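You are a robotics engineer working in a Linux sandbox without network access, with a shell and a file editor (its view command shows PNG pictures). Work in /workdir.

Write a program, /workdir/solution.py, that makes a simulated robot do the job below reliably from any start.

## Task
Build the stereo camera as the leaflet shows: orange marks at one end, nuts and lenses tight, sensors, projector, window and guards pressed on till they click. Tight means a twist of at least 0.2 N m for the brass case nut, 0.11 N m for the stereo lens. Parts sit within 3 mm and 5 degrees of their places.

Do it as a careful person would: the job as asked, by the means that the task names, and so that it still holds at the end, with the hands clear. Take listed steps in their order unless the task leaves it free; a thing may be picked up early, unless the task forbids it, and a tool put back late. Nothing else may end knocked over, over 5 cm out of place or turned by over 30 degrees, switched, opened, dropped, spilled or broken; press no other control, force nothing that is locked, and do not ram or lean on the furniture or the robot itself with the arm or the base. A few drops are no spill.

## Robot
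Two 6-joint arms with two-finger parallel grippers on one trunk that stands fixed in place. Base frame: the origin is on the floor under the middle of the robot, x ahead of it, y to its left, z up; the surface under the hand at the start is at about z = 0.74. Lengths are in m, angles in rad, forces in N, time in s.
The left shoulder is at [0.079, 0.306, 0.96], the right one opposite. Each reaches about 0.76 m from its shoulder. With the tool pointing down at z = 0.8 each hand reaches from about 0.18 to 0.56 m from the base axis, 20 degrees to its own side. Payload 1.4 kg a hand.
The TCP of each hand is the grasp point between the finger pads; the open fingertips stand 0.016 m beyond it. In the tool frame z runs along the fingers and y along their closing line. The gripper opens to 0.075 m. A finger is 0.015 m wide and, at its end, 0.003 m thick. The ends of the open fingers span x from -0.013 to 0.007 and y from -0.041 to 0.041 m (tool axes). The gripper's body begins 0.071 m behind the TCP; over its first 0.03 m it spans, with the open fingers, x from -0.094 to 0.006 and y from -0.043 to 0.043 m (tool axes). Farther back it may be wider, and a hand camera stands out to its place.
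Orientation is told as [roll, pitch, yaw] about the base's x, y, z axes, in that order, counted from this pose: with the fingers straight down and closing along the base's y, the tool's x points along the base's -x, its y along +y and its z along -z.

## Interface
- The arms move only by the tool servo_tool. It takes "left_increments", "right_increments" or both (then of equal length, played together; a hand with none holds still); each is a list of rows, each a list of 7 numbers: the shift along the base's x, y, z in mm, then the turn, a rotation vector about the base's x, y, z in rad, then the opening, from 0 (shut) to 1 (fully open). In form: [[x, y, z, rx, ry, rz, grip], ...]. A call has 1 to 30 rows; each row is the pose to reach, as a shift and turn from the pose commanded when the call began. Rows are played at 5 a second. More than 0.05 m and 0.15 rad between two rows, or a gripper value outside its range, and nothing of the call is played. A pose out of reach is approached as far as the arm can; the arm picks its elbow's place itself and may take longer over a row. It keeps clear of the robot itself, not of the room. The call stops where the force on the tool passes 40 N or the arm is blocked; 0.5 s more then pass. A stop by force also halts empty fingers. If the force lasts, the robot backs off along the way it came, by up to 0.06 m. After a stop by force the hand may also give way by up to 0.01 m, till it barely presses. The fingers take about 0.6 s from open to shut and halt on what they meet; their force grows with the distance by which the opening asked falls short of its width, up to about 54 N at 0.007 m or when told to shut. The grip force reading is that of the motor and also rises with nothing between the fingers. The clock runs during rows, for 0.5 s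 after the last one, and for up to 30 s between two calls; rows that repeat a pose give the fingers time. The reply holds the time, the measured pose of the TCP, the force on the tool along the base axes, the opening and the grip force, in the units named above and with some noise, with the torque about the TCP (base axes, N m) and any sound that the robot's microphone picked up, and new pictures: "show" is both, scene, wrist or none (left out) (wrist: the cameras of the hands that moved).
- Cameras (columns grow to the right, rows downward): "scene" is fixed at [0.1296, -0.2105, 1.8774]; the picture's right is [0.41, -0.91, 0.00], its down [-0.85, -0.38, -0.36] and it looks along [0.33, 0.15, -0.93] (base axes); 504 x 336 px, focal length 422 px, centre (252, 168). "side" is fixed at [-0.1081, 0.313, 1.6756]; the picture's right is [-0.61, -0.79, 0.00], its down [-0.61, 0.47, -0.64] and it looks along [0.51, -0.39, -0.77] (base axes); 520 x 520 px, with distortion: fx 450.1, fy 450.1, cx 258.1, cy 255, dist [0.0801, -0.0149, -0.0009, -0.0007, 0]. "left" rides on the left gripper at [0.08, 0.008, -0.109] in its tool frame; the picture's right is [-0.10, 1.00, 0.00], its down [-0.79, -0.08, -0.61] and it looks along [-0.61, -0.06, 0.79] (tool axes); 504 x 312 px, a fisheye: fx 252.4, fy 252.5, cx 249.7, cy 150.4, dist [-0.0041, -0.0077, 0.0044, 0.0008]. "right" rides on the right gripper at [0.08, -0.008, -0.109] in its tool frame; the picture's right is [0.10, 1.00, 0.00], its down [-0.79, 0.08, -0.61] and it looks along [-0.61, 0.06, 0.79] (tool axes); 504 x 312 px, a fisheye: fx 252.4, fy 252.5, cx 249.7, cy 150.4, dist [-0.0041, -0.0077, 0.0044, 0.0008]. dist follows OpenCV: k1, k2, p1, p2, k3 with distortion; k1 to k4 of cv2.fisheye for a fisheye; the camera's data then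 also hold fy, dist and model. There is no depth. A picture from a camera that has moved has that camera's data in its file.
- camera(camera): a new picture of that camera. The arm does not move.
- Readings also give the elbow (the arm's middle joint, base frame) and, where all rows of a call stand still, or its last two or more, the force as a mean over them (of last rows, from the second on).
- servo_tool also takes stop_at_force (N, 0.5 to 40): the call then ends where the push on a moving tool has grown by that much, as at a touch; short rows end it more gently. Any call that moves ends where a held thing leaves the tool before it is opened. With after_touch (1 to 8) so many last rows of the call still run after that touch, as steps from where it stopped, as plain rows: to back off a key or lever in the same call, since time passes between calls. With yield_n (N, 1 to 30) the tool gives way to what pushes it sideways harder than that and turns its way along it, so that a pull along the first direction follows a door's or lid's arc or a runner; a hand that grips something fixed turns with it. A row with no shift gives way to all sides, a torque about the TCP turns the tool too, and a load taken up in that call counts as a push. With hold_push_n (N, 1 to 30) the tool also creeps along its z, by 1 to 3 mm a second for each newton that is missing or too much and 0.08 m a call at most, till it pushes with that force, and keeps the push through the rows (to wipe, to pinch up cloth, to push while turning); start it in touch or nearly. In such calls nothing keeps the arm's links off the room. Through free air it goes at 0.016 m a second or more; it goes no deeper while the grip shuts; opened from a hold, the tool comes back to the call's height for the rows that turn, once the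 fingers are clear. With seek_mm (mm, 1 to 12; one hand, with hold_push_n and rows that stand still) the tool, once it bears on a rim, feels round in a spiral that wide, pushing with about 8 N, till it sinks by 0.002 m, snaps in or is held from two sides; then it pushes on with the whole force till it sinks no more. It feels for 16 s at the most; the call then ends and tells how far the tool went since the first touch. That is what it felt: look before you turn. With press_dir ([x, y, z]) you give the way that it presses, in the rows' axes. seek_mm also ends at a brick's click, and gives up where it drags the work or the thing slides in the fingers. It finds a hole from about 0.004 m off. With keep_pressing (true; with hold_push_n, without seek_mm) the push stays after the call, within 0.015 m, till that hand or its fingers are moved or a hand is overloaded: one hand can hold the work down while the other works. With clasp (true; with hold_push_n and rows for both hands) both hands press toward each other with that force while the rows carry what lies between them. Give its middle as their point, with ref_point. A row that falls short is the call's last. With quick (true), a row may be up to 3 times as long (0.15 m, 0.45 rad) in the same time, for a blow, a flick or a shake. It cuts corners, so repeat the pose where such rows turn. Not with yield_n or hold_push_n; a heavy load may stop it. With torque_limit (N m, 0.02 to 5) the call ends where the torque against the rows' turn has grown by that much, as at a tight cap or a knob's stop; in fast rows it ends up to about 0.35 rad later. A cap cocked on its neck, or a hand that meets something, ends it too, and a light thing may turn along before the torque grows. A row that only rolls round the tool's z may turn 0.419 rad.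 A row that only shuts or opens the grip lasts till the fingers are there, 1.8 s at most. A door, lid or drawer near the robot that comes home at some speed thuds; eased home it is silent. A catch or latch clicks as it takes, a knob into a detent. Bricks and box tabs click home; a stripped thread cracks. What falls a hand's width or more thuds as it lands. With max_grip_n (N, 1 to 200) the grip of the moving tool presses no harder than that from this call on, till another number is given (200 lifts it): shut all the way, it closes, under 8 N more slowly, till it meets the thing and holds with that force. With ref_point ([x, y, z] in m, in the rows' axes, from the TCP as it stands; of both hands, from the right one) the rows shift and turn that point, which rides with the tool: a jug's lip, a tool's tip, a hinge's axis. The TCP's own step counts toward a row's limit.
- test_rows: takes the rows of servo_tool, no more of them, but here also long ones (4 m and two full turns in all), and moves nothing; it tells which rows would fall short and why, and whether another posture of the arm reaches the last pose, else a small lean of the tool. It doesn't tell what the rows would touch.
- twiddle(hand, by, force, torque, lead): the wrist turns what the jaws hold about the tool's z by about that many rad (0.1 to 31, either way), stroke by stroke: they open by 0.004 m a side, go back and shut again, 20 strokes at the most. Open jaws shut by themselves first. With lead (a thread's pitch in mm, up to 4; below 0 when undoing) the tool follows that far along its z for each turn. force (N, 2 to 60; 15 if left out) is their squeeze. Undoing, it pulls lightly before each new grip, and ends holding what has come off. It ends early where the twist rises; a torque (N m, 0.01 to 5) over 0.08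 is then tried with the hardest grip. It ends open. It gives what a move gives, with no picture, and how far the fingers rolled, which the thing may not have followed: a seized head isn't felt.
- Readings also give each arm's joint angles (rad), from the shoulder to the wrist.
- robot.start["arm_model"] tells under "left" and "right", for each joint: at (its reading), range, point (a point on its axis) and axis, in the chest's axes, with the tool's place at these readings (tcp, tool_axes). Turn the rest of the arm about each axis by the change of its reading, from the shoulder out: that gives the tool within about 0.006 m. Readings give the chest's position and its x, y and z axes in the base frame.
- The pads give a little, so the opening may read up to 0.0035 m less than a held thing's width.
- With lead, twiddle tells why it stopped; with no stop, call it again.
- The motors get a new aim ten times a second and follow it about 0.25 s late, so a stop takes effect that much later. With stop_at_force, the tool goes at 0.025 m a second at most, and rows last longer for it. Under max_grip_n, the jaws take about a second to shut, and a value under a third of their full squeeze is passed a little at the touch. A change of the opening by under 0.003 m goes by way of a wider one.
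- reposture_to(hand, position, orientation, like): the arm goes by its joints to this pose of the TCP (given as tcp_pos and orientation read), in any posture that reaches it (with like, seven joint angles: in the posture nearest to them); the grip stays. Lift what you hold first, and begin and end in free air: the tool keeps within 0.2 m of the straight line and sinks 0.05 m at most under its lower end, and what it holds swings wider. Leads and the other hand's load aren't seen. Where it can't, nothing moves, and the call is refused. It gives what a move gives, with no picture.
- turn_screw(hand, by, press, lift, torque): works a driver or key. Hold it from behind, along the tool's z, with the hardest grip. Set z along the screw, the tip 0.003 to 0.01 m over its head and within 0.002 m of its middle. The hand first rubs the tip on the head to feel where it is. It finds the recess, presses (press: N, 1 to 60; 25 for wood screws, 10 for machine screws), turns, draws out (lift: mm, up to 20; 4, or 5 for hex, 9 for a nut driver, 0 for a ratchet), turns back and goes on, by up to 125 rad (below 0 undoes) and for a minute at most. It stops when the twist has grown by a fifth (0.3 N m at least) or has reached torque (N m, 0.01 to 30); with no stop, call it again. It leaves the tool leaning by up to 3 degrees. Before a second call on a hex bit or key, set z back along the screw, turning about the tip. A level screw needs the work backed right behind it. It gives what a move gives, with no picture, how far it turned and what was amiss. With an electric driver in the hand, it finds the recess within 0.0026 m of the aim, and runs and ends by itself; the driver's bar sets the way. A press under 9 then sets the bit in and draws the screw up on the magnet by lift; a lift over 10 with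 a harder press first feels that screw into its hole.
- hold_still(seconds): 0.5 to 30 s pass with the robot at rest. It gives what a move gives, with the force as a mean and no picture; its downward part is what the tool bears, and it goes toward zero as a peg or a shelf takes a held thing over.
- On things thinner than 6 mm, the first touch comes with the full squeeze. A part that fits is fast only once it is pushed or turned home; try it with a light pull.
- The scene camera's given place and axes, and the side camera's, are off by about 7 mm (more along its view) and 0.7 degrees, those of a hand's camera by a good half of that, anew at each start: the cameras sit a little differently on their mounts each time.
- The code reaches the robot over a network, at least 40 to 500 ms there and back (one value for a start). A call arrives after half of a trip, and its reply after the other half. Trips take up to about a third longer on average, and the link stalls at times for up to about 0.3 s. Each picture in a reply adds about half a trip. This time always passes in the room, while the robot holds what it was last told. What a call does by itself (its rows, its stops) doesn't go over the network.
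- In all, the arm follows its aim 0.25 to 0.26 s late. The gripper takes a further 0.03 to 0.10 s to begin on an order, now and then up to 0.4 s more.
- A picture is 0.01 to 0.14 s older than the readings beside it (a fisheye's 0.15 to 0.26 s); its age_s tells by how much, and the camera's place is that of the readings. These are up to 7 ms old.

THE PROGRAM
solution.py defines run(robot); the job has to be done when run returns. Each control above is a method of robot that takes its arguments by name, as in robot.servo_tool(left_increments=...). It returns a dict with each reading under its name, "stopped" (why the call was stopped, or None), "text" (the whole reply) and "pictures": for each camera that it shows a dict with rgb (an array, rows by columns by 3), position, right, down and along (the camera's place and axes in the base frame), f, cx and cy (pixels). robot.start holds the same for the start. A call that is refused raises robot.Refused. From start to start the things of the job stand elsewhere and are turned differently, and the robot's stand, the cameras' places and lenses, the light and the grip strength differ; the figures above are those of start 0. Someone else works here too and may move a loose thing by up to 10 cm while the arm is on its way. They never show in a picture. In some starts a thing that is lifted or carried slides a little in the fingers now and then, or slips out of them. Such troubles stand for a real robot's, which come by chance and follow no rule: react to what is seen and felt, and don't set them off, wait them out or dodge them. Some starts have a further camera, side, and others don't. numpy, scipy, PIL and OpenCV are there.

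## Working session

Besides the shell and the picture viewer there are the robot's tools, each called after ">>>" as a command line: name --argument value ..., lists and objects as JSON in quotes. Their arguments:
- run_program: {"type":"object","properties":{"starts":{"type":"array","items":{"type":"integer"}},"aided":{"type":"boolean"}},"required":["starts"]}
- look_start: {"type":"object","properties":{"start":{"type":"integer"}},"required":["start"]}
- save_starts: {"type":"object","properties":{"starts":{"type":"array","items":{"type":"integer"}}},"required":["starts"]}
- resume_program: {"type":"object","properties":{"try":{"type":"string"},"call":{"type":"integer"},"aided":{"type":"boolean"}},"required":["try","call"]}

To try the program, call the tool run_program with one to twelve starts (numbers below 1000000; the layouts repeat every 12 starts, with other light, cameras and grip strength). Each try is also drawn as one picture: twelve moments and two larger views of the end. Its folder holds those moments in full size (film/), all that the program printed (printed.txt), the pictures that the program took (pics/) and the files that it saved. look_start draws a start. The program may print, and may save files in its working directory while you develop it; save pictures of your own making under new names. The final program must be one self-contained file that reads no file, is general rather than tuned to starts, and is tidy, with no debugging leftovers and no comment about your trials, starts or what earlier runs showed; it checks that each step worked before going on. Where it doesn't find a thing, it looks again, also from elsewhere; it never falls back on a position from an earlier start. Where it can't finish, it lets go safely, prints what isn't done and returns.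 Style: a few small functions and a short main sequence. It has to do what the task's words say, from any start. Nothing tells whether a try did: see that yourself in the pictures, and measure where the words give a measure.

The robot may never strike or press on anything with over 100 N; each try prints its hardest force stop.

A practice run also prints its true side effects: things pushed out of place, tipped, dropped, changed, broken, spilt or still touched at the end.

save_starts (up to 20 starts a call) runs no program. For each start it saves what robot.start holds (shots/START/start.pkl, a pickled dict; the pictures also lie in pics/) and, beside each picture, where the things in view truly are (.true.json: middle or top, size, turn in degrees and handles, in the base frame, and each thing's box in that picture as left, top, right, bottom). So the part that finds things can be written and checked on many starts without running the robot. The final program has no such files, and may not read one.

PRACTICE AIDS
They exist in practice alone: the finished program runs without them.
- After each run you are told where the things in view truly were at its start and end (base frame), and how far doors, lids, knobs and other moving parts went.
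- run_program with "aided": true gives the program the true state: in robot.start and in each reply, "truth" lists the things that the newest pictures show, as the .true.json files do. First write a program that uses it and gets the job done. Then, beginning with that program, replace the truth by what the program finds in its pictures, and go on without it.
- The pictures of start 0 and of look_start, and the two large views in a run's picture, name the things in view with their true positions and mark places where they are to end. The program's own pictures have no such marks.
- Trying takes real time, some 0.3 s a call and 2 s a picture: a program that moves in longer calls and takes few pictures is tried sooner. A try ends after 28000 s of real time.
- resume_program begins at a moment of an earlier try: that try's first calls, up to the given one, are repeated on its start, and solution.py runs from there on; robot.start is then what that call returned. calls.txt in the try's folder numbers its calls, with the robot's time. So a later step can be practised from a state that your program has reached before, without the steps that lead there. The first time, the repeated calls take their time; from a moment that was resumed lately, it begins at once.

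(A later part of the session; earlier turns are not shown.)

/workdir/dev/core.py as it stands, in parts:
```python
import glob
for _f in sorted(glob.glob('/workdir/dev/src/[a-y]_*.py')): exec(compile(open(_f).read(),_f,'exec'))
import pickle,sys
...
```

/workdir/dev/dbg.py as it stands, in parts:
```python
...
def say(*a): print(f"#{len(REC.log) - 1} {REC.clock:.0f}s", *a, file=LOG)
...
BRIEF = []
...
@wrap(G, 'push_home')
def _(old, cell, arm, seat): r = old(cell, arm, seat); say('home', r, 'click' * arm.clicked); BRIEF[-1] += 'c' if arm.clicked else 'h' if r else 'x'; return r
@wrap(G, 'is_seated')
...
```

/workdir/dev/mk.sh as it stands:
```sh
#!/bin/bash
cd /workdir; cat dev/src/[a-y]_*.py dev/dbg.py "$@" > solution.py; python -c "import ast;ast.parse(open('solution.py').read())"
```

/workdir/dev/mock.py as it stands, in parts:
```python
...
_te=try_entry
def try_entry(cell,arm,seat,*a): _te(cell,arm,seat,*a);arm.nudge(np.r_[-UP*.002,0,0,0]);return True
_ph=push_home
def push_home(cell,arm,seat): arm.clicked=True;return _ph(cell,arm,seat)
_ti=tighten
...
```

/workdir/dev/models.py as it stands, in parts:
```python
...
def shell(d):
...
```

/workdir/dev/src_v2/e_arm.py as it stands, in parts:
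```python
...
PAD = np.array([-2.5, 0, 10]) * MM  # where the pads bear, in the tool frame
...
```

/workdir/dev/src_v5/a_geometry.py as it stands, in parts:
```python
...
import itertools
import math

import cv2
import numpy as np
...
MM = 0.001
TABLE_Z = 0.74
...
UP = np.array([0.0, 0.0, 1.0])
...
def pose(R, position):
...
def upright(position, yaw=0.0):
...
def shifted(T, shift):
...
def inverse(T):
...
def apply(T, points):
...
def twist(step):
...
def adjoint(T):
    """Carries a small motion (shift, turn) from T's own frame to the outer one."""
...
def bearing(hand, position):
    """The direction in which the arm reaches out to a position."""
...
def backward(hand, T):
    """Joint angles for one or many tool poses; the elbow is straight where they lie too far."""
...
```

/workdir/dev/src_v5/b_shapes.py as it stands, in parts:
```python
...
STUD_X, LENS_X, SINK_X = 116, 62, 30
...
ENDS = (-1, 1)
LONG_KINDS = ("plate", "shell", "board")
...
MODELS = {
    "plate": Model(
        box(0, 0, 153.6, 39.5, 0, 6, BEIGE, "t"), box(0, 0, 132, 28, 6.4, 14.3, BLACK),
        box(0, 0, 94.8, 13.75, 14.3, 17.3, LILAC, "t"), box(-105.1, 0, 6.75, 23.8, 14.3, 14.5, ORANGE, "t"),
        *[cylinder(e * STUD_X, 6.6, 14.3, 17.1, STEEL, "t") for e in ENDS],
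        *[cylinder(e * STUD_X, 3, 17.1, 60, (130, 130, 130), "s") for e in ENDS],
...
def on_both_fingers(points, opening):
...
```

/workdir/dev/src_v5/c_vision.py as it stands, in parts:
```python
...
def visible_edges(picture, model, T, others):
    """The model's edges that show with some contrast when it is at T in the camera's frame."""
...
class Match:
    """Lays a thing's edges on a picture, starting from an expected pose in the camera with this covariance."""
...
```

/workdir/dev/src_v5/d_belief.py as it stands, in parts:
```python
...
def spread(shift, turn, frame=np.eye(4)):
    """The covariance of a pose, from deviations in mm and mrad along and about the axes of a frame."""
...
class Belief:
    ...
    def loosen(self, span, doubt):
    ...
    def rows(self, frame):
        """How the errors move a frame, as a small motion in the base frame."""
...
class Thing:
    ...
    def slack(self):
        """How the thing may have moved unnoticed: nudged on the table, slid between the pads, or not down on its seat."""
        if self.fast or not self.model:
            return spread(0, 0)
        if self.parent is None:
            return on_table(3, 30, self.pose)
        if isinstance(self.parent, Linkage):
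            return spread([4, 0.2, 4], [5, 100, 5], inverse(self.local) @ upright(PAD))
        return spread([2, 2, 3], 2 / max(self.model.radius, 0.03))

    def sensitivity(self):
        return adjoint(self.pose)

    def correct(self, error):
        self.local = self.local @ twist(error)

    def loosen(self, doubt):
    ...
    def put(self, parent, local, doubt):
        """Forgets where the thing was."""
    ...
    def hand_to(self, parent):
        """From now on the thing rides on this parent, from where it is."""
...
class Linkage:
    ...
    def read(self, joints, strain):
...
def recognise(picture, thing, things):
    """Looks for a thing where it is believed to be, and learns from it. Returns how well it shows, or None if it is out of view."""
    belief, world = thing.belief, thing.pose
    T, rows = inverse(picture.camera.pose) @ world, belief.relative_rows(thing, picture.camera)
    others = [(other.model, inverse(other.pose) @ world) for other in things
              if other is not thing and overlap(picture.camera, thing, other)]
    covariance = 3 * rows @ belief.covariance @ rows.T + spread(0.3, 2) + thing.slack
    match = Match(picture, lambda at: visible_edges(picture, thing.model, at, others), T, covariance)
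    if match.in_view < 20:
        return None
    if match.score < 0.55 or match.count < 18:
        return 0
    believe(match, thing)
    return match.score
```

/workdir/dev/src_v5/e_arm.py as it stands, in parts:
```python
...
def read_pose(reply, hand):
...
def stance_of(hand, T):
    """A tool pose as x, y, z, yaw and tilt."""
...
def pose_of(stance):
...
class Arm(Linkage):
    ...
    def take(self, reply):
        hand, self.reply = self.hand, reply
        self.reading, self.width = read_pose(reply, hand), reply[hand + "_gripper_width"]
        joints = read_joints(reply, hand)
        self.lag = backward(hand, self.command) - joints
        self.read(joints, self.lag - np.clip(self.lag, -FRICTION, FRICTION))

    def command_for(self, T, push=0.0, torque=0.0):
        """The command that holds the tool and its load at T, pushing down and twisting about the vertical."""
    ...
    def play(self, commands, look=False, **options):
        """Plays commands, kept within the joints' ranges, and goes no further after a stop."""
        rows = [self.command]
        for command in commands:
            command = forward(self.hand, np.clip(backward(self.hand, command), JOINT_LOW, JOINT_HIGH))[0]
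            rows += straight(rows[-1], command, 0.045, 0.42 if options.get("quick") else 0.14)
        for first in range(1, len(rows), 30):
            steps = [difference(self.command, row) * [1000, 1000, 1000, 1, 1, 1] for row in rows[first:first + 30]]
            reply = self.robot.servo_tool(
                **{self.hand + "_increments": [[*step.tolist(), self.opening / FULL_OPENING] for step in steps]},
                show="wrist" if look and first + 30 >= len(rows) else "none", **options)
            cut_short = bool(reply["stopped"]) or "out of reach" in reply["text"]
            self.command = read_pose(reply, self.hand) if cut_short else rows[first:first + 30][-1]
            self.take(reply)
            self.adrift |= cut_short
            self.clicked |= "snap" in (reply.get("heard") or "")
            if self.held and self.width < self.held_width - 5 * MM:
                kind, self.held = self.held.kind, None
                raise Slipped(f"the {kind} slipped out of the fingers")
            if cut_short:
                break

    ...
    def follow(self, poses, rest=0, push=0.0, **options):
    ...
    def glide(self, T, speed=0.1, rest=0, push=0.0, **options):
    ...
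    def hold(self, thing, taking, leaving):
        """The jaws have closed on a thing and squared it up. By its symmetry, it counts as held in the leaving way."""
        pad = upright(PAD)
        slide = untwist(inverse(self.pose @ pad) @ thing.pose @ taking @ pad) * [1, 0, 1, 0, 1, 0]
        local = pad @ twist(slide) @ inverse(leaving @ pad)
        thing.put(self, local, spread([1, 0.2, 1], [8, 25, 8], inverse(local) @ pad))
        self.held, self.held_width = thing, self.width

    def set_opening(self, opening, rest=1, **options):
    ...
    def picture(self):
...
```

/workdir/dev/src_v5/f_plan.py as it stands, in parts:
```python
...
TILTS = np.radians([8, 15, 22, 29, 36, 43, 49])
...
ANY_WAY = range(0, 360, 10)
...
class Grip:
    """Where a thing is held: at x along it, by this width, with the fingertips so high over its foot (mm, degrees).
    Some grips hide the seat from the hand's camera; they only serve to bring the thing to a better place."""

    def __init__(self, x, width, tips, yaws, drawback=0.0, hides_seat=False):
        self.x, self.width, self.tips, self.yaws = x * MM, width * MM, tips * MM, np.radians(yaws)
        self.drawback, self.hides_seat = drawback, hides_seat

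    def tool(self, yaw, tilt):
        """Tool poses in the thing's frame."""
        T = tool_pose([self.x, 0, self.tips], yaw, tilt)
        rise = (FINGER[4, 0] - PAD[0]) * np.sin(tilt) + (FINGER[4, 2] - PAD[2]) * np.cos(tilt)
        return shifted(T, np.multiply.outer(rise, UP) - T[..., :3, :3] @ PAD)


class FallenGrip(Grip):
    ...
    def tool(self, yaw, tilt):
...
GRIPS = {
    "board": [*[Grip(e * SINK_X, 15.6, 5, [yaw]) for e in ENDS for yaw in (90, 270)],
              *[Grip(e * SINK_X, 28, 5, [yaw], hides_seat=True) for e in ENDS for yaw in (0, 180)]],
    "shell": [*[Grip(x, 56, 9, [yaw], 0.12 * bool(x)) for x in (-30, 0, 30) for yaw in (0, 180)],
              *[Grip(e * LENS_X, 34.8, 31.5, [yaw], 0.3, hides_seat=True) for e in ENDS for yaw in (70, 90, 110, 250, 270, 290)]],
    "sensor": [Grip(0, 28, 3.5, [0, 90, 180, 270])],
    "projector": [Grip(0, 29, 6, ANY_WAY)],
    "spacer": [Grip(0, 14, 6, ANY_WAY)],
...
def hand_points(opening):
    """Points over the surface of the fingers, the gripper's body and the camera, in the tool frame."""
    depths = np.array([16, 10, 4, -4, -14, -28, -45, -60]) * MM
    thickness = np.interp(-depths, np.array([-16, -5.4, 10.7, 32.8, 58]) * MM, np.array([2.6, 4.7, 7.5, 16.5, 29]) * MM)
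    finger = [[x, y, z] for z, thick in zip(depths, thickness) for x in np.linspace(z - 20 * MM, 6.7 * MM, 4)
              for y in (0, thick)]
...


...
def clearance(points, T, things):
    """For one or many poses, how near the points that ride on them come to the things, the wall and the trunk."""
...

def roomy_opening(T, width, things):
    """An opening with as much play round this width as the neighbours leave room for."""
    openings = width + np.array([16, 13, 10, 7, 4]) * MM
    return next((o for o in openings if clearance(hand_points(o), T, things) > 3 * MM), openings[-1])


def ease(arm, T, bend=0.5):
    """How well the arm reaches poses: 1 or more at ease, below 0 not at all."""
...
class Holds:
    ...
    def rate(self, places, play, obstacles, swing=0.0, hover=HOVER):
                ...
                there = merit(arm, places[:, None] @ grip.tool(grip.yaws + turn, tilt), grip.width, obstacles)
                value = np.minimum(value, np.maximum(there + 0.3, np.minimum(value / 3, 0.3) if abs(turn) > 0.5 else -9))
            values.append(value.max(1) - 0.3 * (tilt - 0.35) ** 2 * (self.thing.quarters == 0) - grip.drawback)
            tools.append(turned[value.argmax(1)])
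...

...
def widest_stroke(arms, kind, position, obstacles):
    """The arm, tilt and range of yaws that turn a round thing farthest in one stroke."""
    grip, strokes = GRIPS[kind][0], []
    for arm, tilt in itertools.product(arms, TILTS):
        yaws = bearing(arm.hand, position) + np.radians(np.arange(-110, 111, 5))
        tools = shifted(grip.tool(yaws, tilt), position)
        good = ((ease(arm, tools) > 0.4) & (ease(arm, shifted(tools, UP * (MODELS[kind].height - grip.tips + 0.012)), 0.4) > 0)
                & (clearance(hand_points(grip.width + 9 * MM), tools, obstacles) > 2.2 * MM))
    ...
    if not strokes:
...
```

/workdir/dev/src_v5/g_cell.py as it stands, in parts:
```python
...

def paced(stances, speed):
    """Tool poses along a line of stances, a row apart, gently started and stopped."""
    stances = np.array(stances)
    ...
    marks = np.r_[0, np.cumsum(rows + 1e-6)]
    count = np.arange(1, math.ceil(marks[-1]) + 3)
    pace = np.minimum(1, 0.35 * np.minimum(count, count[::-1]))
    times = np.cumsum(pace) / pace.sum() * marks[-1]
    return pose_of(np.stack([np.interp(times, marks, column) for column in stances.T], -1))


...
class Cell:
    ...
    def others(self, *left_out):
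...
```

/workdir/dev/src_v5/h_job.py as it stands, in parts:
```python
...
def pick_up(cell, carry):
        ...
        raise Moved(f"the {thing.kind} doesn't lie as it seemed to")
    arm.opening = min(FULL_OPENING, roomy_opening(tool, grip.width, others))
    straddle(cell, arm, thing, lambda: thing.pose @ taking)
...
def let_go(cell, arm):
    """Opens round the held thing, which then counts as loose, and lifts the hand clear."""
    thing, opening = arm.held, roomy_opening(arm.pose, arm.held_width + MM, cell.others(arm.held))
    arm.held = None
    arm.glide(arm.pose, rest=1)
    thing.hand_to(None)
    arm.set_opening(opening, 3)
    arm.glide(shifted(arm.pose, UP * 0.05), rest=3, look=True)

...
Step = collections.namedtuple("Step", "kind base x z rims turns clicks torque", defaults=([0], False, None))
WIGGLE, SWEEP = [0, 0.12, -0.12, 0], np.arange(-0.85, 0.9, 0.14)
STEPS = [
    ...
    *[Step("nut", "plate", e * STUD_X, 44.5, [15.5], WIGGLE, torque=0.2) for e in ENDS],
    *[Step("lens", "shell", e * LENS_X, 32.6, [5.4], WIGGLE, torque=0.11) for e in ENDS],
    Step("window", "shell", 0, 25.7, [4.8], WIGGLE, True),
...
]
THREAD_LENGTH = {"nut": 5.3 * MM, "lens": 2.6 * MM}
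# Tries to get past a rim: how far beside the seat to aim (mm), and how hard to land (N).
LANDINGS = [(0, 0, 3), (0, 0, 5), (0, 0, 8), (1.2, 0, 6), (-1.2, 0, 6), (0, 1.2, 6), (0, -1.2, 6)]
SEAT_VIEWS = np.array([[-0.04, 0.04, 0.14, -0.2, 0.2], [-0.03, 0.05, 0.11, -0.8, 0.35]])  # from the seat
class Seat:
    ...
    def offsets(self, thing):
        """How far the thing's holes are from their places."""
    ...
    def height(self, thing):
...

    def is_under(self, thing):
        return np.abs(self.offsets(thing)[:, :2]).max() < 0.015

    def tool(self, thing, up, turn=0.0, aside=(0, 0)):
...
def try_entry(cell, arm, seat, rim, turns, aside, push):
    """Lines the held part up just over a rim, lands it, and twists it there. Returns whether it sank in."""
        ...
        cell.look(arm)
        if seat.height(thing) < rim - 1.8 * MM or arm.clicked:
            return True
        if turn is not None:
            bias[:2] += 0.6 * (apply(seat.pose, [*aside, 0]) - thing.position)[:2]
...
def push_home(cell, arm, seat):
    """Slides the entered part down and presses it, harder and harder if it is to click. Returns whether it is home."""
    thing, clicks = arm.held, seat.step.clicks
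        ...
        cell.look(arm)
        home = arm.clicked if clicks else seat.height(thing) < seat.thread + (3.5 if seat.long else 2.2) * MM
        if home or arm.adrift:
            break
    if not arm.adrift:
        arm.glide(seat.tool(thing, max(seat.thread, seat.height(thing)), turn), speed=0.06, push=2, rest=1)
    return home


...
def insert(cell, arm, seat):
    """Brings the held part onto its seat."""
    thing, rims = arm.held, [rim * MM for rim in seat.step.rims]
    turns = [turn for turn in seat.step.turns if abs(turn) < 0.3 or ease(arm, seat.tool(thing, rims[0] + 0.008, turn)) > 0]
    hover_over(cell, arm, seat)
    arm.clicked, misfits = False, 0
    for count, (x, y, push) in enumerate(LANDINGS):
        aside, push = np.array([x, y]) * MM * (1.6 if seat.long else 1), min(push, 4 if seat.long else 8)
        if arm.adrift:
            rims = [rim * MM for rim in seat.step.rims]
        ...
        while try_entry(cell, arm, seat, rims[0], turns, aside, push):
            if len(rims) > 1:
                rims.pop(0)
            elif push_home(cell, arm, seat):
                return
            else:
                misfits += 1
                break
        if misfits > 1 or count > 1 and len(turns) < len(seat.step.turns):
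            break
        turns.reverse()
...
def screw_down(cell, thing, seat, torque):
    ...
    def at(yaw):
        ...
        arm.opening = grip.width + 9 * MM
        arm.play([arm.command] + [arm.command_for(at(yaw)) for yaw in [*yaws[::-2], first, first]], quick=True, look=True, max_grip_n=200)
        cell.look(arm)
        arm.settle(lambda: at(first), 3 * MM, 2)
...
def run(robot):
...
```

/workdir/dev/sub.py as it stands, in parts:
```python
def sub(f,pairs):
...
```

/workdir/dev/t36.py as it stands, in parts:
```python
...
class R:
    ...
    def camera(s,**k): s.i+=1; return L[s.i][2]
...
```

```bash
cd /workdir; cat > /tmp/e1.py <<'EOF'
import sys; sys.path.insert(0,'/workdir/dev')
from sub import sub
sub('d_belief.py',[
('''        if isinstance(self.parent, Linkage):
            return spread([4, 0.2, 4], [5, 100, 5], inverse(self.local) @ upright(PAD))
''','''        if isinstance(self.parent, Linkage):
            return self.in_pads(0.5, 60) + spread([0, 0, 4], 0, pose(self.pose[:3, :3].T, np.zeros(3)))
'''),
('''    def sensitivity(self):
        return adjoint(self.pose)

    def correct(self, error):
        self.local = self.local @ twist(error)
''','''    def in_pads(self, shift, turn):
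        """The covariance of a held thing that slides and turns between the pads. Only long things are seen to turn."""
        turns = [8, turn, 8] if self.kind in LONG_KINDS else 3
        return spread([shift, 0.2, shift], turns, inverse(self.local) @ upright(PAD))

    def sensitivity(self):
        return adjoint(self.pose)

    def correct(self, error):
        self.local = self.local @ twist(error)
'''),
('''    covariance = 3 * rows @ belief.covariance @ rows.T + spread(0.3, 2) + thing.slack
    match = Match(picture, lambda at: visible_edges(picture, thing.model, at, others), T, covariance)
    if match.in_view < 20:
        return None
''','''
    def matched(slack):
        covariance = 3 * rows @ belief.covariance @ rows.T + spread(0.3, 2) + slack
        return Match(picture, lambda at: visible_edges(picture, thing.model, at, others), T, covariance)

    match = matched(thing.slack)
    if match.in_view < 20:
        return None
    if thing.parent is picture.camera.parent:
        unmoved = matched(0)
        match = match if match.score > max(0.7, unmoved.score + 0.1) and match.count > 1.15 * unmoved.count else unmoved
'''),
])
sub('e_arm.py',[
('''            self.clicked |= "snap" in (reply.get("heard") or "")
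''','''            for sound in re.findall("snap|pop", reply.get("heard") or ""):
                self.clicked = sound == "snap"
'''),
('''        self.reading, self.width = read_pose(reply, hand), reply[hand + "_gripper_width"]
''','''        self.reading, self.width = read_pose(reply, hand), reply[hand + "_gripper_width"]
        self.torque = reply[hand + "_wrist_torque"][2]
'''),
('''        local = pad @ twist(slide) @ inverse(leaving @ pad)
        thing.put(self, local, spread([1, 0.2, 1], [8, 25, 8], inverse(local) @ pad))
''','''        thing.put(self, pad @ twist(slide) @ inverse(leaving @ pad), 0)
        thing.loosen(thing.in_pads(1, 25))
'''),
('> 0.018','> 0.015'),
])
sub('a_geometry.py',[('import math\n','import math\nimport re\n')])
sub('f_plan.py',[
('''    depths = np.array([16, 10, 4, -4, -14, -28, -45, -60]) * MM
''','''    depths = np.array([16, 13, 10, 8, 6, 4, 2, 0, -2, -4, -8, -14, -28, -45, -60]) * MM
'''),
('np.linspace(z - 20 * MM, 6.7 * MM, 4)','np.linspace(z - 20 * MM, 6.7 * MM, 3 + (z < -0.01))'),
('Grip(0, 29, 6, ANY_WAY)','Grip(0, 28.6, 7, ANY_WAY)'),
('''def roomy_opening(T, width, things):
    """An opening with as much play round this width as the neighbours leave room for."""
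    openings = width + np.array([16, 13, 10, 7, 4]) * MM
    return next((o for o in openings if clearance(hand_points(o), T, things) > 3 * MM), openings[-1])
''','''def roomy_opening(T, width, least_play, things):
    """An opening with as much play round this width as the neighbours leave room for."""
    plays = np.array([16, 13, 10, 7, 4]) * MM
    return width + next((play for play in plays if clearance(hand_points(width + play), T, things) > min(3 * MM, play / 3)), least_play)
'''),
])
sub('h_job.py',[
('roomy_opening(tool, grip.width, others)','roomy_opening(tool, grip.width, 4 * MM, others)'),
('''    thing, opening = arm.held, roomy_opening(arm.pose, arm.held_width + MM, cell.others(arm.held))
    arm.held = None
    arm.glide(arm.pose, rest=1)
    thing.hand_to(None)
    arm.set_opening(opening, 3)
''','''    thing, opening = arm.held, roomy_opening(arm.pose, arm.held_width + MM, 2.5 * MM, cell.others(arm.held))
    arm.held = None
    arm.glide(arm.pose, speed=0.02, push=1.5, rest=1)
    thing.hand_to(None)
    arm.set_opening(opening, 3)
    if arm.width < opening - 1.2 * MM:  # the fingers press on the part's neighbours, and would lift them
        arm.set_opening(arm.width - 0.5 * MM, 3)
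'''),
('Step("lens", "shell", e * LENS_X, 32.6, [5.4]','Step("lens", "shell", e * LENS_X, 32.6, [5.6]'),
('"lens": 2.6 * MM','"lens": 3.2 * MM'),
('[0, 0.12, -0.12, 0]','[0, -0.12, 0.12, 0]'),
('LANDINGS = [(0, 0, 3), (0, 0, 5), (0, 0, 8), (1.2, 0, 6), (-1.2, 0, 6), (0, 1.2, 6), (0, -1.2, 6)]',
 'LANDINGS = [(0, 0, 3), (0, 0, 4), (0, 0, 6), (1.2, 0, 4), (-1.2, 0, 4), (0, 1.2, 4), (0, -1.2, 4)]'),
('''    def is_under(self, thing):
        return np.abs(self.offsets(thing)[:, :2]).max() < 0.015
''','''    def is_under(self, thing, tolerance=0.015):
        return np.abs(self.offsets(thing)[:, :2]).max() < tolerance
'''),
('''        if seat.height(thing) < rim - 1.8 * MM or arm.clicked:
            return True
''','''        sunk = seat.height(thing) < max(rim - 1.8 * MM, seat.thread + 1.7 * MM)
        if sunk and seat.is_under(thing, 4 * MM) or arm.clicked or seat.thread and abs(arm.torque) > 0.3:
            return True
        if sunk:
            break
'''),
('''    """Slides the entered part down and presses it, harder and harder if it is to click. Returns whether it is home."""''',
 '''    """Slides the entered part down and presses it, harder and harder if it is to click."""'''),
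('''        home = arm.clicked if clicks else seat.height(thing) < seat.thread + (3.5 if seat.long else 2.2) * MM
        if home or arm.adrift:
            break
    if not arm.adrift:
        arm.glide(seat.tool(thing, max(seat.thread, seat.height(thing)), turn), speed=0.06, push=2, rest=1)
    return home
''','''        if arm.adrift or (arm.clicked if clicks else seat.height(thing) < seat.thread + (3.5 if seat.long else 2.2) * MM):
            break
    if push > 3 and not arm.adrift:
        arm.glide(arm.pose, speed=0.03, push=3, rest=1)
'''),
('''    turns = [turn for turn in seat.step.turns if abs(turn) < 0.3 or ease(arm, seat.tool(thing, rims[0] + 0.008, turn)) > 0]
''','''    turns = [turn for turn in seat.step.turns if abs(turn) < 0.3 or ease(arm, seat.tool(thing, rims[0] + 0.008, turn)) > 0
             and clearance(hand_points(arm.held_width + 3 * MM), seat.tool(thing, 0, turn), cell.others(thing)) > 0]
'''),
('''        aside, push = np.array([x, y]) * MM * (1.6 if seat.long else 1), min(push, 4 if seat.long else 8)
''','''        aside, push = np.array([x, y]) * MM * (1.6 if seat.long else 1), min(push, 4) if seat.long else push
'''),
('''            if len(rims) > 1:
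                rims.pop(0)
            elif push_home(cell, arm, seat):
                return
            else:
                misfits += 1
                break
''','''            if len(rims) > 1:
                rims.pop(0)
                continue
            push_home(cell, arm, seat)
            if arm.clicked or not seat.step.clicks:
                return
            misfits += 1
            break
'''),
])
sub('/workdir/dev/dbg.py',[("r = old(cell, arm, seat); say('home', r, 'click' * arm.clicked); BRIEF[-1] += 'c' if arm.clicked else 'h' if r else 'x'; return r",
 "old(cell, arm, seat); r = not seat.step.clicks and seat.height(arm.held) < seat.thread + (3.5 if seat.long else 2.2) * MM; say('home', r, 'click' * arm.clicked); BRIEF[-1] += 'c' if arm.clicked else 'h' if r else 'x'")])
EOF
python /tmp/e1.py; cat > dev/t49.py <<'EOF'
exec(open('/workdir/dev/core.py').read())
class A:
    def __init__(s,h): s.hand=h; s.mishaps=[]
    def joints_for(s,T): return backward(s.hand,T)
class Th:
    def __init__(s,k,T): s.kind=k; s.model=MODELS[k]; s.pose=T
for P in [(0.475,-0.12),(0.525,0.08),(0.425,-0.12),(0.475,-0.02),(0.525,0.03),(0.525,-0.02),(0.575,0.03),(0.475,-0.07)]:
    plate=Th('plate',upright([*P,TABLE_Z],-math.pi/2)); shell=Th('shell',plate.pose@upright([0,0,.0143]))
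    nuts=[Th('nut',plate.pose@upright([e*.116,0,.0445])) for e in ENDS]; lenses=[Th('lens',shell.pose@upright([e*.062,0,.0326])) for e in ENDS]
    line=[]
    for th,obs in ((nuts[0],[]),(nuts[1],[nuts[0]]),(lenses[0],nuts),(lenses[1],nuts+[lenses[0]])):
        grip=GRIPS[th.kind][0]; pos=th.pose[:3,3]; out=[]
        for bend in (0.5,0.65,0.8):
            st=[]
            for arm,tilt in itertools.product([A('left'),A('right')],TILTS):
                yaws = bearing(arm.hand, pos) + np.radians(np.arange(-110, 111, 5))
                tools = shifted(grip.tool(yaws, tilt), pos)
                good = ((ease(arm, tools,bend) > 0.4) & (ease(arm, shifted(tools, UP * (th.model.height - grip.tips + 0.012)), 0.4) > 0)
                & (clearance(hand_points(grip.width + 9 * MM), tools, [plate,shell]+obs) > 2.2 * MM))
                runs = [yaws[list(run)] for usable, run in itertools.groupby(range(len(yaws)), good.__getitem__) if usable]
                runs = [run[max(0, len(run) - 34) // 2:][:34] for run in runs if len(run) > 4]
                st += [(np.ptp(run) - 0.6 * abs(tilt - 0.3), arm.hand[0], round(math.degrees(tilt)), round(math.degrees(np.ptp(run)))) for run in runs]
            b=max(st) if st else (0,'-',0,0); out.append(f'{b[1]}t{b[2]}:{b[3]}')
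        line.append(' '.join(out))
    print(P,' | '.join(line))
EOF
python dev/t49.py
```

```text
(0.475, -0.12) rt15:165 rt22:160 rt36:150 | rt15:165 rt15:165 rt15:165 | rt15:165 rt15:165 rt15:165 | rt15:165 rt15:165 rt15:165
(0.525, 0.08) lt15:165 lt15:165 lt15:165 | rt36:150 rt36:140 rt49:140 | lt15:165 lt15:165 lt15:160 | lt36:140 lt49:140 lt49:130
(0.425, -0.12) rt15:165 rt15:165 rt15:165 | rt15:165 rt15:165 rt15:165 | rt15:165 rt15:165 rt15:165 | rt15:165 rt15:165 rt15:165
(0.475, -0.02) lt15:165 lt15:165 lt15:165 | rt15:165 rt15:165 rt15:165 | lt15:165 lt15:165 lt15:165 | rt15:165 rt15:165 rt15:165
(0.525, 0.03) lt15:165 lt15:165 lt15:165 | rt15:165 rt29:160 rt36:150 | lt22:160 lt29:160 lt36:150 | rt43:150 rt43:140 rt43:130
(0.525, -0.02) lt15:165 lt15:160 lt29:150 | rt15:165 rt15:165 rt22:165 | lt36:150 lt36:140 lt49:140 | rt29:160 rt22:150 rt43:150
(0.575, 0.03) lt43:150 lt36:140 lt43:130 | rt49:140 rt43:130 rt43:120 | lt49:140 lt43:130 lt43:120 | rt49:120 rt43:110 rt49:110
(0.475, -0.07) lt15:165 lt15:165 lt15:165 | rt15:165 rt15:165 rt15:165 | rt15:160 rt22:160 rt36:150 | rt15:165 rt15:165 rt15:165
```

```bash
cd /workdir; cat > /tmp/e2.py <<'EOF'
import sys; sys.path.insert(0,'/workdir/dev')
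from sub import sub
sub('f_plan.py',[
('''    """The arm, tilt and range of yaws that turn a round thing farthest in one stroke."""''',
 '''    """The arm, tilt and range of yaws that turn a round thing farthest in one stroke. A bent arm is steadier."""'''),
('for arm, tilt in itertools.product(arms, TILTS):\n        yaws','for arm, tilt, bend in itertools.product(arms, TILTS, (0.5, 0.75)):\n        yaws'),
('good = ((ease(arm, tools) > 0.4) & (ease(arm, shifted(tools, UP * (MODELS[kind].height - grip.tips + 0.012)), 0.4) > 0)',
 'good = ((ease(arm, tools, bend) > 0.4) & (ease(arm, shifted(tools, UP * (MODELS[kind].height - grip.tips + 0.012))) > 0)'),
('np.ptp(run) - 0.6 * abs(tilt - 0.3)','np.ptp(run) + 4 * bend - 0.6 * abs(tilt - 0.3)'),
])
sub('g_cell.py',[
('''def paced(stances, speed):
    """Tool poses along a line of stances, a row apart, gently started and stopped."""''','''def gently(rows):
    """The share of a way that is done after each row, where it is to be started and stopped gently."""
    count = np.arange(1, math.ceil(rows) + 3)
    pace = np.minimum(1, 0.35 * np.minimum(count, count[::-1]))
    return np.cumsum(pace) / pace.sum()


def paced(stances, speed):
    """Tool poses along a line of stances, a row apart."""'''),
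('''    count = np.arange(1, math.ceil(marks[-1]) + 3)
    pace = np.minimum(1, 0.35 * np.minimum(count, count[::-1]))
    times = np.cumsum(pace) / pace.sum() * marks[-1]
    return pose_of(np.stack([np.interp(times, marks, column) for column in stances.T], -1))
''','''    return pose_of(np.stack([np.interp(gently(marks[-1]) * marks[-1], marks, column) for column in stances.T], -1))
'''),
])
sub('h_job.py',[
('''        arm.play([arm.command] + [arm.command_for(at(yaw)) for yaw in [*yaws[::-2], first, first]], quick=True, look=True, max_grip_n=200)
''','''        back = [last, last, *(last + (first - last) * gently((first - last) / 0.27))]
        arm.follow(map(at, back), rest=2, quick=True, look=True, max_grip_n=200)
'''),
])
EOF
python /tmp/e2.py; (OMP_NUM_THREADS=1 python dev/mock.py 0 1 2 3 4 5 > /tmp/m1.txt 2>&1 &  OMP_NUM_THREADS=1 python dev/mock.py 6 7 8 9 10 11 > /tmp/m2.txt 2>&1; wait); cut -c1-420 /tmp/m1.txt /tmp/m2.txt | grep -v "^ *\[\|^ *0\.\|^ *-"
```

```text
0 15 <238 src1.0 v0.86> boa:l1.0>(0.39,0.10,15) boa:r0.9 sen:r0.8 sen:r0.6 pro:r0.6 spa:l0.9 spa:r0.9 <670 src0.7 v0.69> she:r0.7>(0.55,-0.44,90) she:r0.8 nut:l0.8[r150] nut:l0.5[r165] len:r0.9[r165] len:r0.9[r165] win:r0.7 gua:r0.9 gua:r0.9
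    clock 1007 calls 448 pics 228 cpu 27 worst (np.float64(0.0022), 'sensor', ['let_go', 'persist', 'fit'], 'board', np.float64(0.05), np.int64(0), 3, array([ 0.47, -0.18,  0.78,  0.  ,  0.63]), array([ 0.47, -0.18,  0.78,  0.  ,  0.63]), np.float64(0.032))
1 15 boa:l0.9 sen:l0.8 sen:l0.8 pro:l0.6 spa:l0.9 spa:l0.9 she:r0.8 nut:l0.8[l165] nut:l0.8[r140] len:l0.9[l165] len:r0.9[l130] win:l0.7 gua:l0.8 gua:r0.9
    clock 936 calls 421 pics 214 cpu 16 worst (np.float64(0.0004), 'projector', ['let_go', 'persist', 'fit'], 'board', np.float64(0.05), np.int64(0), 3, array([ 0.52,  0.08,  0.78, -0.22,  0.51]), array([ 0.52,  0.08,  0.78, -0.22,  0.51]), np.float64(0.0311))
2 15 boa:r0.9 sen:r0.8 sen:r0.8 pro:l0.6 spa:l0.9 spa:r0.9 she:r0.9 nut:l0.8[l165] nut:r0.8[r165] len:r0.9[r165] len:r0.9[r165] win:r0.7 gua:r0.9 gua:r0.9
    clock 932 calls 418 pics 214 cpu 26 worst (np.float64(0.0004), 'projector', ['let_go', 'persist', 'fit'], 'board', np.float64(0.05), np.int64(0), 3, array([ 0.42, -0.12,  0.78, -0.22,  0.51]), array([ 0.42, -0.12,  0.78, -0.22,  0.51]), np.float64(0.0311))
3 15 <522 src1.0 v0.85> boa:l0.9>(0.53,0.36,-105) boa:l0.9 sen:l0.8 sen:r0.8 pro:l0.6 spa:l0.9 spa:r0.9 <798 src0.7 v0.67> she:r0.7>(0.55,-0.36,90) she:r0.9 nut:l0.8[l165] nut:l0.8[r165] len:r0.9[l165] len:r0.9[r165] win:l0.7 gua:r0.9 gua:r0.9
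    clock 1016 calls 450 pics 228 cpu 27 worst (np.float64(0.0004), 'projector', ['let_go', 'persist', 'fit'], 'board', np.float64(0.05), np.int64(0), 3, array([ 0.47, -0.02,  0.78, -0.22,  0.51]), array([ 0.47, -0.02,  0.78, -0.22,  0.51]), np.float64(0.0311))
4 15 <176 src0.9 v0.82> boa:l0.8>(0.50,0.23,0) boa:l0.9 sen:l0.8 sen:l0.8 pro:l0.5 spa:l0.9 spa:l0.9 <1060 src1.0 v0.84> she:r1.0>(0.40,0.13,60) she:l0.8 nut:l0.8[l165] nut:l0.8[r150] len:l0.9[l150] len:r0.9[r140] win:l0.7 gua:r0.9 gua:r0.9
    clock 1009 calls 452 pics 229 cpu 27 worst (np.float64(0.0017), 'projector', ['let_go', 'persist', 'fit'], 'board', np.float64(0.05), np.int64(0), 3, array([ 0.52,  0.03,  0.78, -0.04,  0.38]), array([ 0.52,  0.03,  0.78, -0.04,  0.38]), np.float64(0.0311))
5 15 <280 src1.0 v0.86> boa:l0.9>(0.48,0.47,-165) boa:l0.9 sen:l0.8 sen:l0.8 pro:l0.5 spa:l0.9 spa:r0.9 <664 src0.7 v0.69> she:r0.7>(0.56,-0.29,105) she:r0.8 nut:l0.8[l165] nut:l0.8[r150] len:r0.9[l150] len:r0.9[r140] win:l0.7 gua:r0.9 gua:r0.9
    clock 1002 calls 450 pics 229 cpu 24 worst (np.float64(0.0017), 'projector', ['let_go', 'persist', 'fit'], 'board', np.float64(0.05), np.int64(0), 3, array([ 0.52,  0.03,  0.78, -0.04,  0.38]), array([ 0.52,  0.03,  0.78, -0.04,  0.38]), np.float64(0.0311))
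6 15 boa:l0.9 sen:l0.8 sen:l0.7 <446 src1.0 v0.40> pro:l1.0>(0.40,0.20,0) pro:r0.4 spa:l0.9 spa:l0.8 <1190 src0.7 v0.70> she:r0.7>(0.56,-0.34,105) she:r0.8 nut:l0.8[l150] nut:r0.8[r165] len:r0.9[l140] len:r0.9[r150] win:r0.7 gua:r0.9 gua:r0.9
    clock 992 calls 447 pics 228 cpu 26 worst (np.float64(0.0022), 'sensor', ['let_go', 'persist', 'fit'], 'board', np.float64(0.05), np.int64(0), 3, array([ 0.52, -0.08,  0.78, -0.  ,  0.75]), array([ 0.52, -0.08,  0.78, -0.  ,  0.75]), np.float64(0.032))
7 15 <180 src0.1 v0.08> boa:l0.1 sen:l0.8 sen:l0.7 <486 src1.0 v0.20> pro:l0.2 spa:l0.9 spa:r0.9 <770 src0.6 v0.39> she:r0.6>(0.47,-0.03,-90) she:l0.4 nut:l0.8[l140] nut:l0.8[r120] len:l0.9[l120] len:r0.9[r110] win:l0.7 gua:r0.8 gua:r0.9
    clock 949 calls 431 pics 219 cpu 27 worst (np.float64(0.0004), 'projector', ['let_go', 'persist', 'fit'], 'board', np.float64(0.05), np.int64(0), 3, array([ 0.57,  0.03,  0.78, -0.22,  0.63]), array([ 0.57,  0.03,  0.78, -0.22,  0.63]), np.float64(0.0311))
8 15 <346 src1.0 v0.85> boa:l0.9>(0.41,0.18,-15) boa:r0.8 sen:r0.8 sen:r0.8 <483 src1.0 v0.70> pro:l1.0>(0.37,0.10,0) pro:r0.7 spa:l0.9 spa:r0.8 she:r0.9 nut:l0.8[r150] nut:l0.5[r165] len:r0.9[r165] len:r0.9[r165] win:r0.7 gua:r0.9 gua:r0.9
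    clock 1019 calls 451 pics 229 cpu 29 worst (np.float64(0.0022), 'window', ['push_home', 'insert', 'place_part'], 'shell', np.float64(0.05), np.int64(0), 4, array([ 0.47, -0.12,  0.8 ,  0.35,  0.38]), array([ 0.47, -0.12,  0.8 ,  0.35,  0.38]), 0.027)
9 15 boa:l0.8 sen:r0.8 sen:r0.8 <508 src1.0 v0.70> pro:l1.0>(0.27,0.16,0) pro:r0.7 spa:r0.9 spa:l0.5 <812 src0.7 v0.70> she:r0.7>(0.49,-0.42,-120) she:r0.9 nut:l0.8[r150] nut:r0.8[r165] len:r0.9[r165] len:r0.9[r165] win:r0.7 gua:r0.9 gua:r0.9
    clock 1004 calls 448 pics 229 cpu 33 worst (np.float64(0.0022), 'sensor', ['let_go', 'persist', 'fit'], 'board', np.float64(0.05), np.int64(0), 3, array([ 0.47, -0.18,  0.78,  0.  ,  0.63]), array([ 0.47, -0.18,  0.78,  0.  ,  0.63]), np.float64(0.032))
10 15 <218 src1.0 v0.85> boa:l1.0>(0.31,0.09,75) boa:r0.8 sen:l0.8 sen:l0.7 pro:l0.4 spa:r0.9 spa:r0.9 <1128 src0.7 v0.70> she:r0.7>(0.55,-0.39,-90) she:r0.9 nut:l0.8[l165] nut:l0.8[r165] len:r0.9[r150] len:r0.9[r165] win:r0.7 gua:r0.9 gua:r0.9
    clock 1008 calls 449 pics 229 cpu 27 worst (np.float64(0.0004), 'projector', ['let_go', 'persist', 'fit'], 'board', np.float64(0.05), np.int64(0), 3, array([ 0.47, -0.07,  0.78, -0.22,  0.63]), array([ 0.47, -0.07,  0.78, -0.22,  0.63]), np.float64(0.0311))
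11 15 <322 src0.9 v0.86> boa:l0.9>(0.48,0.49,-165) boa:l0.9 sen:l0.8 sen:l0.8 pro:l0.5 spa:l0.9 spa:l0.9 <910 src0.7 v0.62> she:r0.6>(0.44,-0.15,150) she:r0.8 nut:l0.8[l165] nut:l0.8[r150] len:r0.9[l150] len:r0.9[r140] win:r0.7 gua:r0.9 gua:r0.9
    clock 984 calls 447 pics 229 cpu 24 worst (np.float64(0.0017), 'projector', ['let_go', 'persist', 'fit'], 'board', np.float64(0.05), np.int64(0), 3, array([ 0.52,  0.03,  0.78, -0.04,  0.38]), array([ 0.52,  0.03,  0.78, -0.04,  0.38]), np.float64(0.0311))
```

```bash
cd /workdir; cat > /tmp/e3.py <<'EOF'
import sys; sys.path.insert(0,'/workdir/dev')
from sub import sub
sub('f_plan.py',[
('''                value = np.minimum(value, np.maximum(there + 0.3, np.minimum(value / 3, 0.3) if abs(turn) > 0.5 else -9))
''','''                value = np.minimum(value, np.maximum(there + 0.5, np.minimum(value / 2, 0.4) if abs(turn) > 0.5 else -9))
                value -= 0.1 * swing * (there < 0.6)
'''),
])
sub('h_job.py',[('np.arange(-0.85, 0.9, 0.14)','np.linspace(-0.8, 0.8, 13)')])
sub('/workdir/dev/mock.py',[("def try_entry(cell,arm,seat,*a): _te","def try_entry(cell,arm,seat,*a):\n    if seat.step.kind=='projector': print('{',*[np.degrees(stance_of(arm.hand,seat.tool(arm.held,0,t))[3:]).round() for t in (a[1][0],a[1][-1])],end='}')\n    _te")])
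EOF
python /tmp/e3.py; (OMP_NUM_THREADS=1 python dev/mock.py 0 1 2 3 4 5 > /tmp/m1.txt 2>&1 &  OMP_NUM_THREADS=1 python dev/mock.py 6 7 8 9 10 11 > /tmp/m2.txt 2>&1; wait); cat /tmp/m1.txt /tmp/m2.txt | grep -v "^ " | sed 's/spa:.*//'
```

```text
0 15 <238 src1.0 v0.86> boa:l1.0>(0.39,0.10,15) boa:r0.9 sen:r0.8 sen:r0.6 pro:r0.6{ [32. 29.] [116.  29.]} 
1 15 boa:l0.9 sen:l0.8 sen:l0.8 pro:l0.7{ [-106.   22.] [-14.  22.]} 
2 15 boa:r0.9 sen:r0.8 sen:r0.8 pro:l0.5{ [-116.   36.] [-24.  36.]} 
3 15 <522 src1.0 v0.85> boa:l0.9>(0.53,0.36,-105) boa:l0.9 sen:l0.8 sen:r0.8 pro:l0.7{ [-106.   22.] [-14.  22.]} 
4 15 <176 src0.9 v0.82> boa:l0.8>(0.50,0.23,0) boa:l0.9 sen:l0.8 sen:l0.8 pro:l0.4{ [-106.   36.] [-14.  36.]} 
5 15 <280 src1.0 v0.86> boa:l0.9>(0.48,0.47,-165) boa:l0.9 sen:l0.8 sen:l0.8 pro:l0.4{ [-106.   36.] [-14.  36.]} 
6 15 boa:l0.9 sen:l0.8 sen:l0.7 <446 src1.0 v0.32> pro:l1.0>(0.40,0.20,0) pro:r0.3{ [ 4. 29.] [96. 29.]} 
7 15 <180 src0.1 v0.08> boa:l0.1 sen:l0.8 sen:l0.7 <486 src1.0 v0.01> pro:l0.0{ [-46.  36.] [31. 36.]} 
8 15 <346 src1.0 v0.85> boa:l0.9>(0.41,0.18,-15) boa:r0.8 sen:r0.8 sen:r0.8 <483 src1.0 v0.76> pro:l1.0>(0.33,0.12,0) pro:r0.8{ [34. 15.] [126.  15.]} 
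9 15 boa:l0.8 sen:r0.8 sen:r0.8 <508 src1.0 v0.76> pro:l1.0>(0.29,0.14,0) pro:r0.8{ [34. 15.] [126.  15.]} 
10 15 <218 src1.0 v0.85> boa:l1.0>(0.31,0.09,75) boa:r0.8 sen:l0.8 sen:l0.7 pro:l0.4{ [-106.   36.] [-14.  36.]} 
11 15 <322 src0.9 v0.86> boa:l0.9>(0.48,0.49,-165) boa:l0.9 sen:l0.8 sen:l0.8 pro:l0.4{ [-106.   36.] [-14.  36.]} 
```

```bash
cd /workdir; cat > dev/t48.py <<'EOF'
exec(open('/workdir/dev/core.py').read())
class T: pass
b=T(); b.model=MODELS['board']; b.pose=upright([0.5,0,0.757]); b.kind='board'
def dense(opening):
    depths=np.arange(16,-20,-0.5)*MM
    thickness = np.interp(-depths, np.array([-16, -5.4, 10.7, 32.8, 58]) * MM, np.array([2.6, 4.7, 7.5, 16.5, 29]) * MM)
    finger = [[x, thick, z] for z, thick in zip(depths, thickness) for x in np.linspace(z - 20 * MM, 6.7 * MM, 20)]
    return np.vstack(on_both_fingers(np.array(finger), opening))
for sh in (0,2,4):
  for tips in (7,9):
    g=Grip(0,29,tips,ANY_WAY)
    for tilt in (15,22,36,49):
        out=[]
        for a in range(30,91,10):
            os_=np.arange(26,45,0.25)*MM
            T=shifted(g.tool(np.radians(a),np.radians(tilt)),sh*MM*np.array([math.cos(math.radians(a)),math.sin(math.radians(a)),0]))
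            ok=[o for o in os_ if clearance(dense(o),b.pose@upright([0,0,0.0017])@T,[b])<0]
            out.append(round(ok[0]*1000,1) if ok else 45)
        # contact length on the axis
        zs=np.arange(0,16.1,.1)*MM; P=apply(inverse(T),np.outer(zs,UP)); c=((P[:,2]<0.016)&(P[:,0]<0.0067)&(P[:,0]>P[:,2]-0.02)).sum()/10
        print(sh,tips,tilt,np.array(out),'contact',c)
EOF
python dev/t48.py
```

```text
0 7 15 [45.  37.  32.8 31.  31.2 32.8 35.5] contact 7.1
0 7 22 [45.  36.8 32.5 31.  31.2 32.8 35.5] contact 6.5
0 7 36 [45.  35.  31.  29.8 30.2 32.  35. ] contact 6.1
0 7 49 [45.  29.8 27.2 26.8 28.  30.2 34. ] contact 7.2
0 9 15 [45.  39.  34.2 32.5 32.5 33.8 36.2] contact 5.1
0 9 22 [45.  39.2 34.8 32.8 32.5 33.8 36.2] contact 4.5
0 9 36 [45.  39.5 34.5 32.5 32.2 33.5 36. ] contact 4.1
0 9 49 [45.  36.2 32.  30.5 30.8 32.2 35. ] contact 5.2
2 7 15 [45.  41.8 36.  33.5 32.8 33.5 35.5] contact 7.6
2 7 22 [45.  45.  36.  33.5 32.8 33.5 35.5] contact 7.3
2 7 36 [45.  39.8 34.5 32.2 31.8 32.8 35. ] contact 7.6
2 7 49 [45.  34.5 30.5 29.2 29.5 31.  34. ] contact 8.5
2 9 15 [45.  45.  37.8 34.8 34.  34.5 36.2] contact 5.6
2 9 22 [45.  45.  38.  35.  34.  34.5 36.2] contact 5.3
2 9 36 [45.  45.  38.  34.8 33.8 34.2 36. ] contact 5.6
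2 9 49 [45.  45.  35.5 32.8 32.2 33.  35. ] contact 6.5
4 7 15 [45.  37.  33.2 32.  32.5 34.2 35.5] contact 8.1
4 7 22 [45.  39.  34.8 33.2 33.5 34.2 35.5] contact 8.1
4 7 36 [45.  41.2 36.8 34.5 33.2 33.5 35. ] contact 8.9
4 7 49 [45.  39.2 34.  31.5 31.  31.8 34. ] contact 6.8
4 9 15 [45.  40.  35.5 33.8 34.  35.2 36.2] contact 6.1
4 9 22 [45.  42.2 37.5 35.2 35.  35.2 36.2] contact 6.1
4 9 36 [45.  42.8 37.8 35.8 35.2 35.  36. ] contact 6.9
4 9 49 [45.  44.  38.8 35.2 33.5 33.5 35. ] contact 4.8
```

```bash
cd /workdir; cat > /tmp/e4.py <<'EOF'
import sys; sys.path.insert(0,'/workdir/dev')
from sub import sub
sub('f_plan.py',[
('''    """Where a thing is held: at x along it, by this width, with the fingertips so high over its foot (mm, degrees).
    Some grips hide the seat from the hand's camera; they only serve to bring the thing to a better place."""

    def __init__(self, x, width, tips, yaws, drawback=0.0, hides_seat=False):
        self.x, self.width, self.tips, self.yaws = x * MM, width * MM, tips * MM, np.radians(yaws)
''','''    """Where a thing is held: at x along it, by this width, with the fingertips so high over its foot and the pads so far
    ahead of its axis (mm, degrees). Some grips hide the seat from the hand's camera; they only serve to move the thing."""

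    def __init__(self, x, width, tips, yaws, drawback=0.0, hides_seat=False, ahead=0):
        self.x, self.width, self.tips, self.ahead, self.yaws = x * MM, width * MM, tips * MM, ahead * MM, np.radians(yaws)
'''),
('''        return shifted(T, np.multiply.outer(rise, UP) - T[..., :3, :3] @ PAD)
''','''        return shifted(T, np.multiply.outer(rise, UP) + self.ahead * np.cross(T[..., :3, 1], UP) - T[..., :3, :3] @ PAD)
'''),
('Grip(0, 28.6, 7, ANY_WAY)','Grip(0, 28.6, 8, ANY_WAY, ahead=3)'),
])
EOF
python /tmp/e4.py; python - <<'EOF'
exec(open('/workdir/dev/core.py').read())
g=GRIPS['projector'][0]; h=Grip(0,28.6,8,ANY_WAY)
print((g.tool(0.5,0.4)-h.tool(0.5,0.4))[:3,3]*1000, 3*math.cos(.5),3*math.sin(.5))
EOF
(OMP_NUM_THREADS=1 python dev/mock.py 0 1 2 3 4 5 > /tmp/m1.txt 2>&1 &  OMP_NUM_THREADS=1 python dev/mock.py 6 7 8 9 10 11 > /tmp/m2.txt 2>&1; wait); cat /tmp/m1.txt /tmp/m2.txt | grep -v "^ " | sed 's/spa:.*//'; grep -h -o "worst (np.float64([-0-9.]*), '[a-z]*', \[[^]]*\]" /tmp/m1.txt /tmp/m2.txt
```

```text
[2.63 1.44 0.  ] 2.6327476856711183 1.438276615812609
0 15 <238 src1.0 v0.86> boa:l1.0>(0.39,0.10,15) boa:r0.9 sen:r0.8 sen:r0.6 pro:r0.8{ [24. 29.] [116.  29.]} 
1 15 boa:l0.9 sen:l0.8 sen:l0.8 pro:l0.8{ [-106.   22.] [-14.  22.]} 
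2 15 boa:r0.9 sen:r0.8 sen:r0.8 pro:l0.8{ [-96.  29.] [-4. 29.]} 
3 15 <522 src1.0 v0.85> boa:l0.9>(0.53,0.36,-105) boa:l0.9 sen:l0.8 sen:r0.8 pro:l0.8{ [-106.   22.] [-14.  22.]} 
4 15 <176 src0.9 v0.82> boa:l0.8>(0.50,0.23,0) boa:l0.9 sen:l0.8 sen:l0.8 pro:l0.8{ [-96.  29.] [-4. 29.]} 
5 15 <280 src1.0 v0.86> boa:l0.9>(0.48,0.47,-165) boa:l0.9 sen:l0.8 sen:l0.8 pro:l0.8{ [-96.  29.] [-4. 29.]} 
6 15 boa:l0.9 sen:l0.8 sen:l0.7 pro:l0.6{ [-96.  36.] [-4. 36.]} 
7 15 <180 src0.1 v0.08> boa:l0.1 sen:l0.8 sen:l0.7 <486 src1.0 v0.28> pro:l0.3{ [-76.  36.] [16. 36.]} 
8 15 <346 src1.0 v0.85> boa:l0.9>(0.41,0.18,-15) boa:r0.8 sen:r0.8 sen:r0.8 pro:l0.5{ [-96.  43.] [-4. 43.]} 
9 15 boa:l0.8 sen:r0.8 sen:r0.8 pro:l0.5{ [-96.  43.] [-4. 43.]} 
10 15 <218 src1.0 v0.85> boa:l1.0>(0.31,0.09,75) boa:r0.8 sen:l0.8 sen:l0.7 pro:l0.8{ [-96.  29.] [-4. 29.]} 
11 15 <322 src0.9 v0.86> boa:l0.9>(0.48,0.49,-165) boa:l0.9 sen:l0.8 sen:l0.8 pro:l0.8{ [-96.  29.] [-4. 29.]} 
worst (np.float64(0.0022), 'sensor', ['let_go', 'persist', 'fit']
worst (np.float64(0.001), 'projector', ['let_go', 'persist', 'fit']
worst (np.float64(0.0016), 'projector', ['let_go', 'persist', 'fit']
worst (np.float64(0.001), 'projector', ['let_go', 'persist', 'fit']
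worst (np.float64(0.0016), 'projector', ['let_go', 'persist', 'fit']
worst (np.float64(0.0016), 'projector', ['let_go', 'persist', 'fit']
worst (np.float64(0.0015), 'projector', ['let_go', 'persist', 'fit']
worst (np.float64(0.001), 'projector', ['let_go', 'persist', 'fit']
worst (np.float64(0.0012), 'projector', ['let_go', 'persist', 'fit']
worst (np.float64(0.0012), 'projector', ['let_go', 'persist', 'fit']
worst (np.float64(0.0016), 'projector', ['let_go', 'persist', 'fit']
worst (np.float64(0.0016), 'projector', ['let_go', 'persist', 'fit']
```

```bash
cd /workdir; dev/mk.sh; wc -l solution.py
```

```text
1916 solution.py
```

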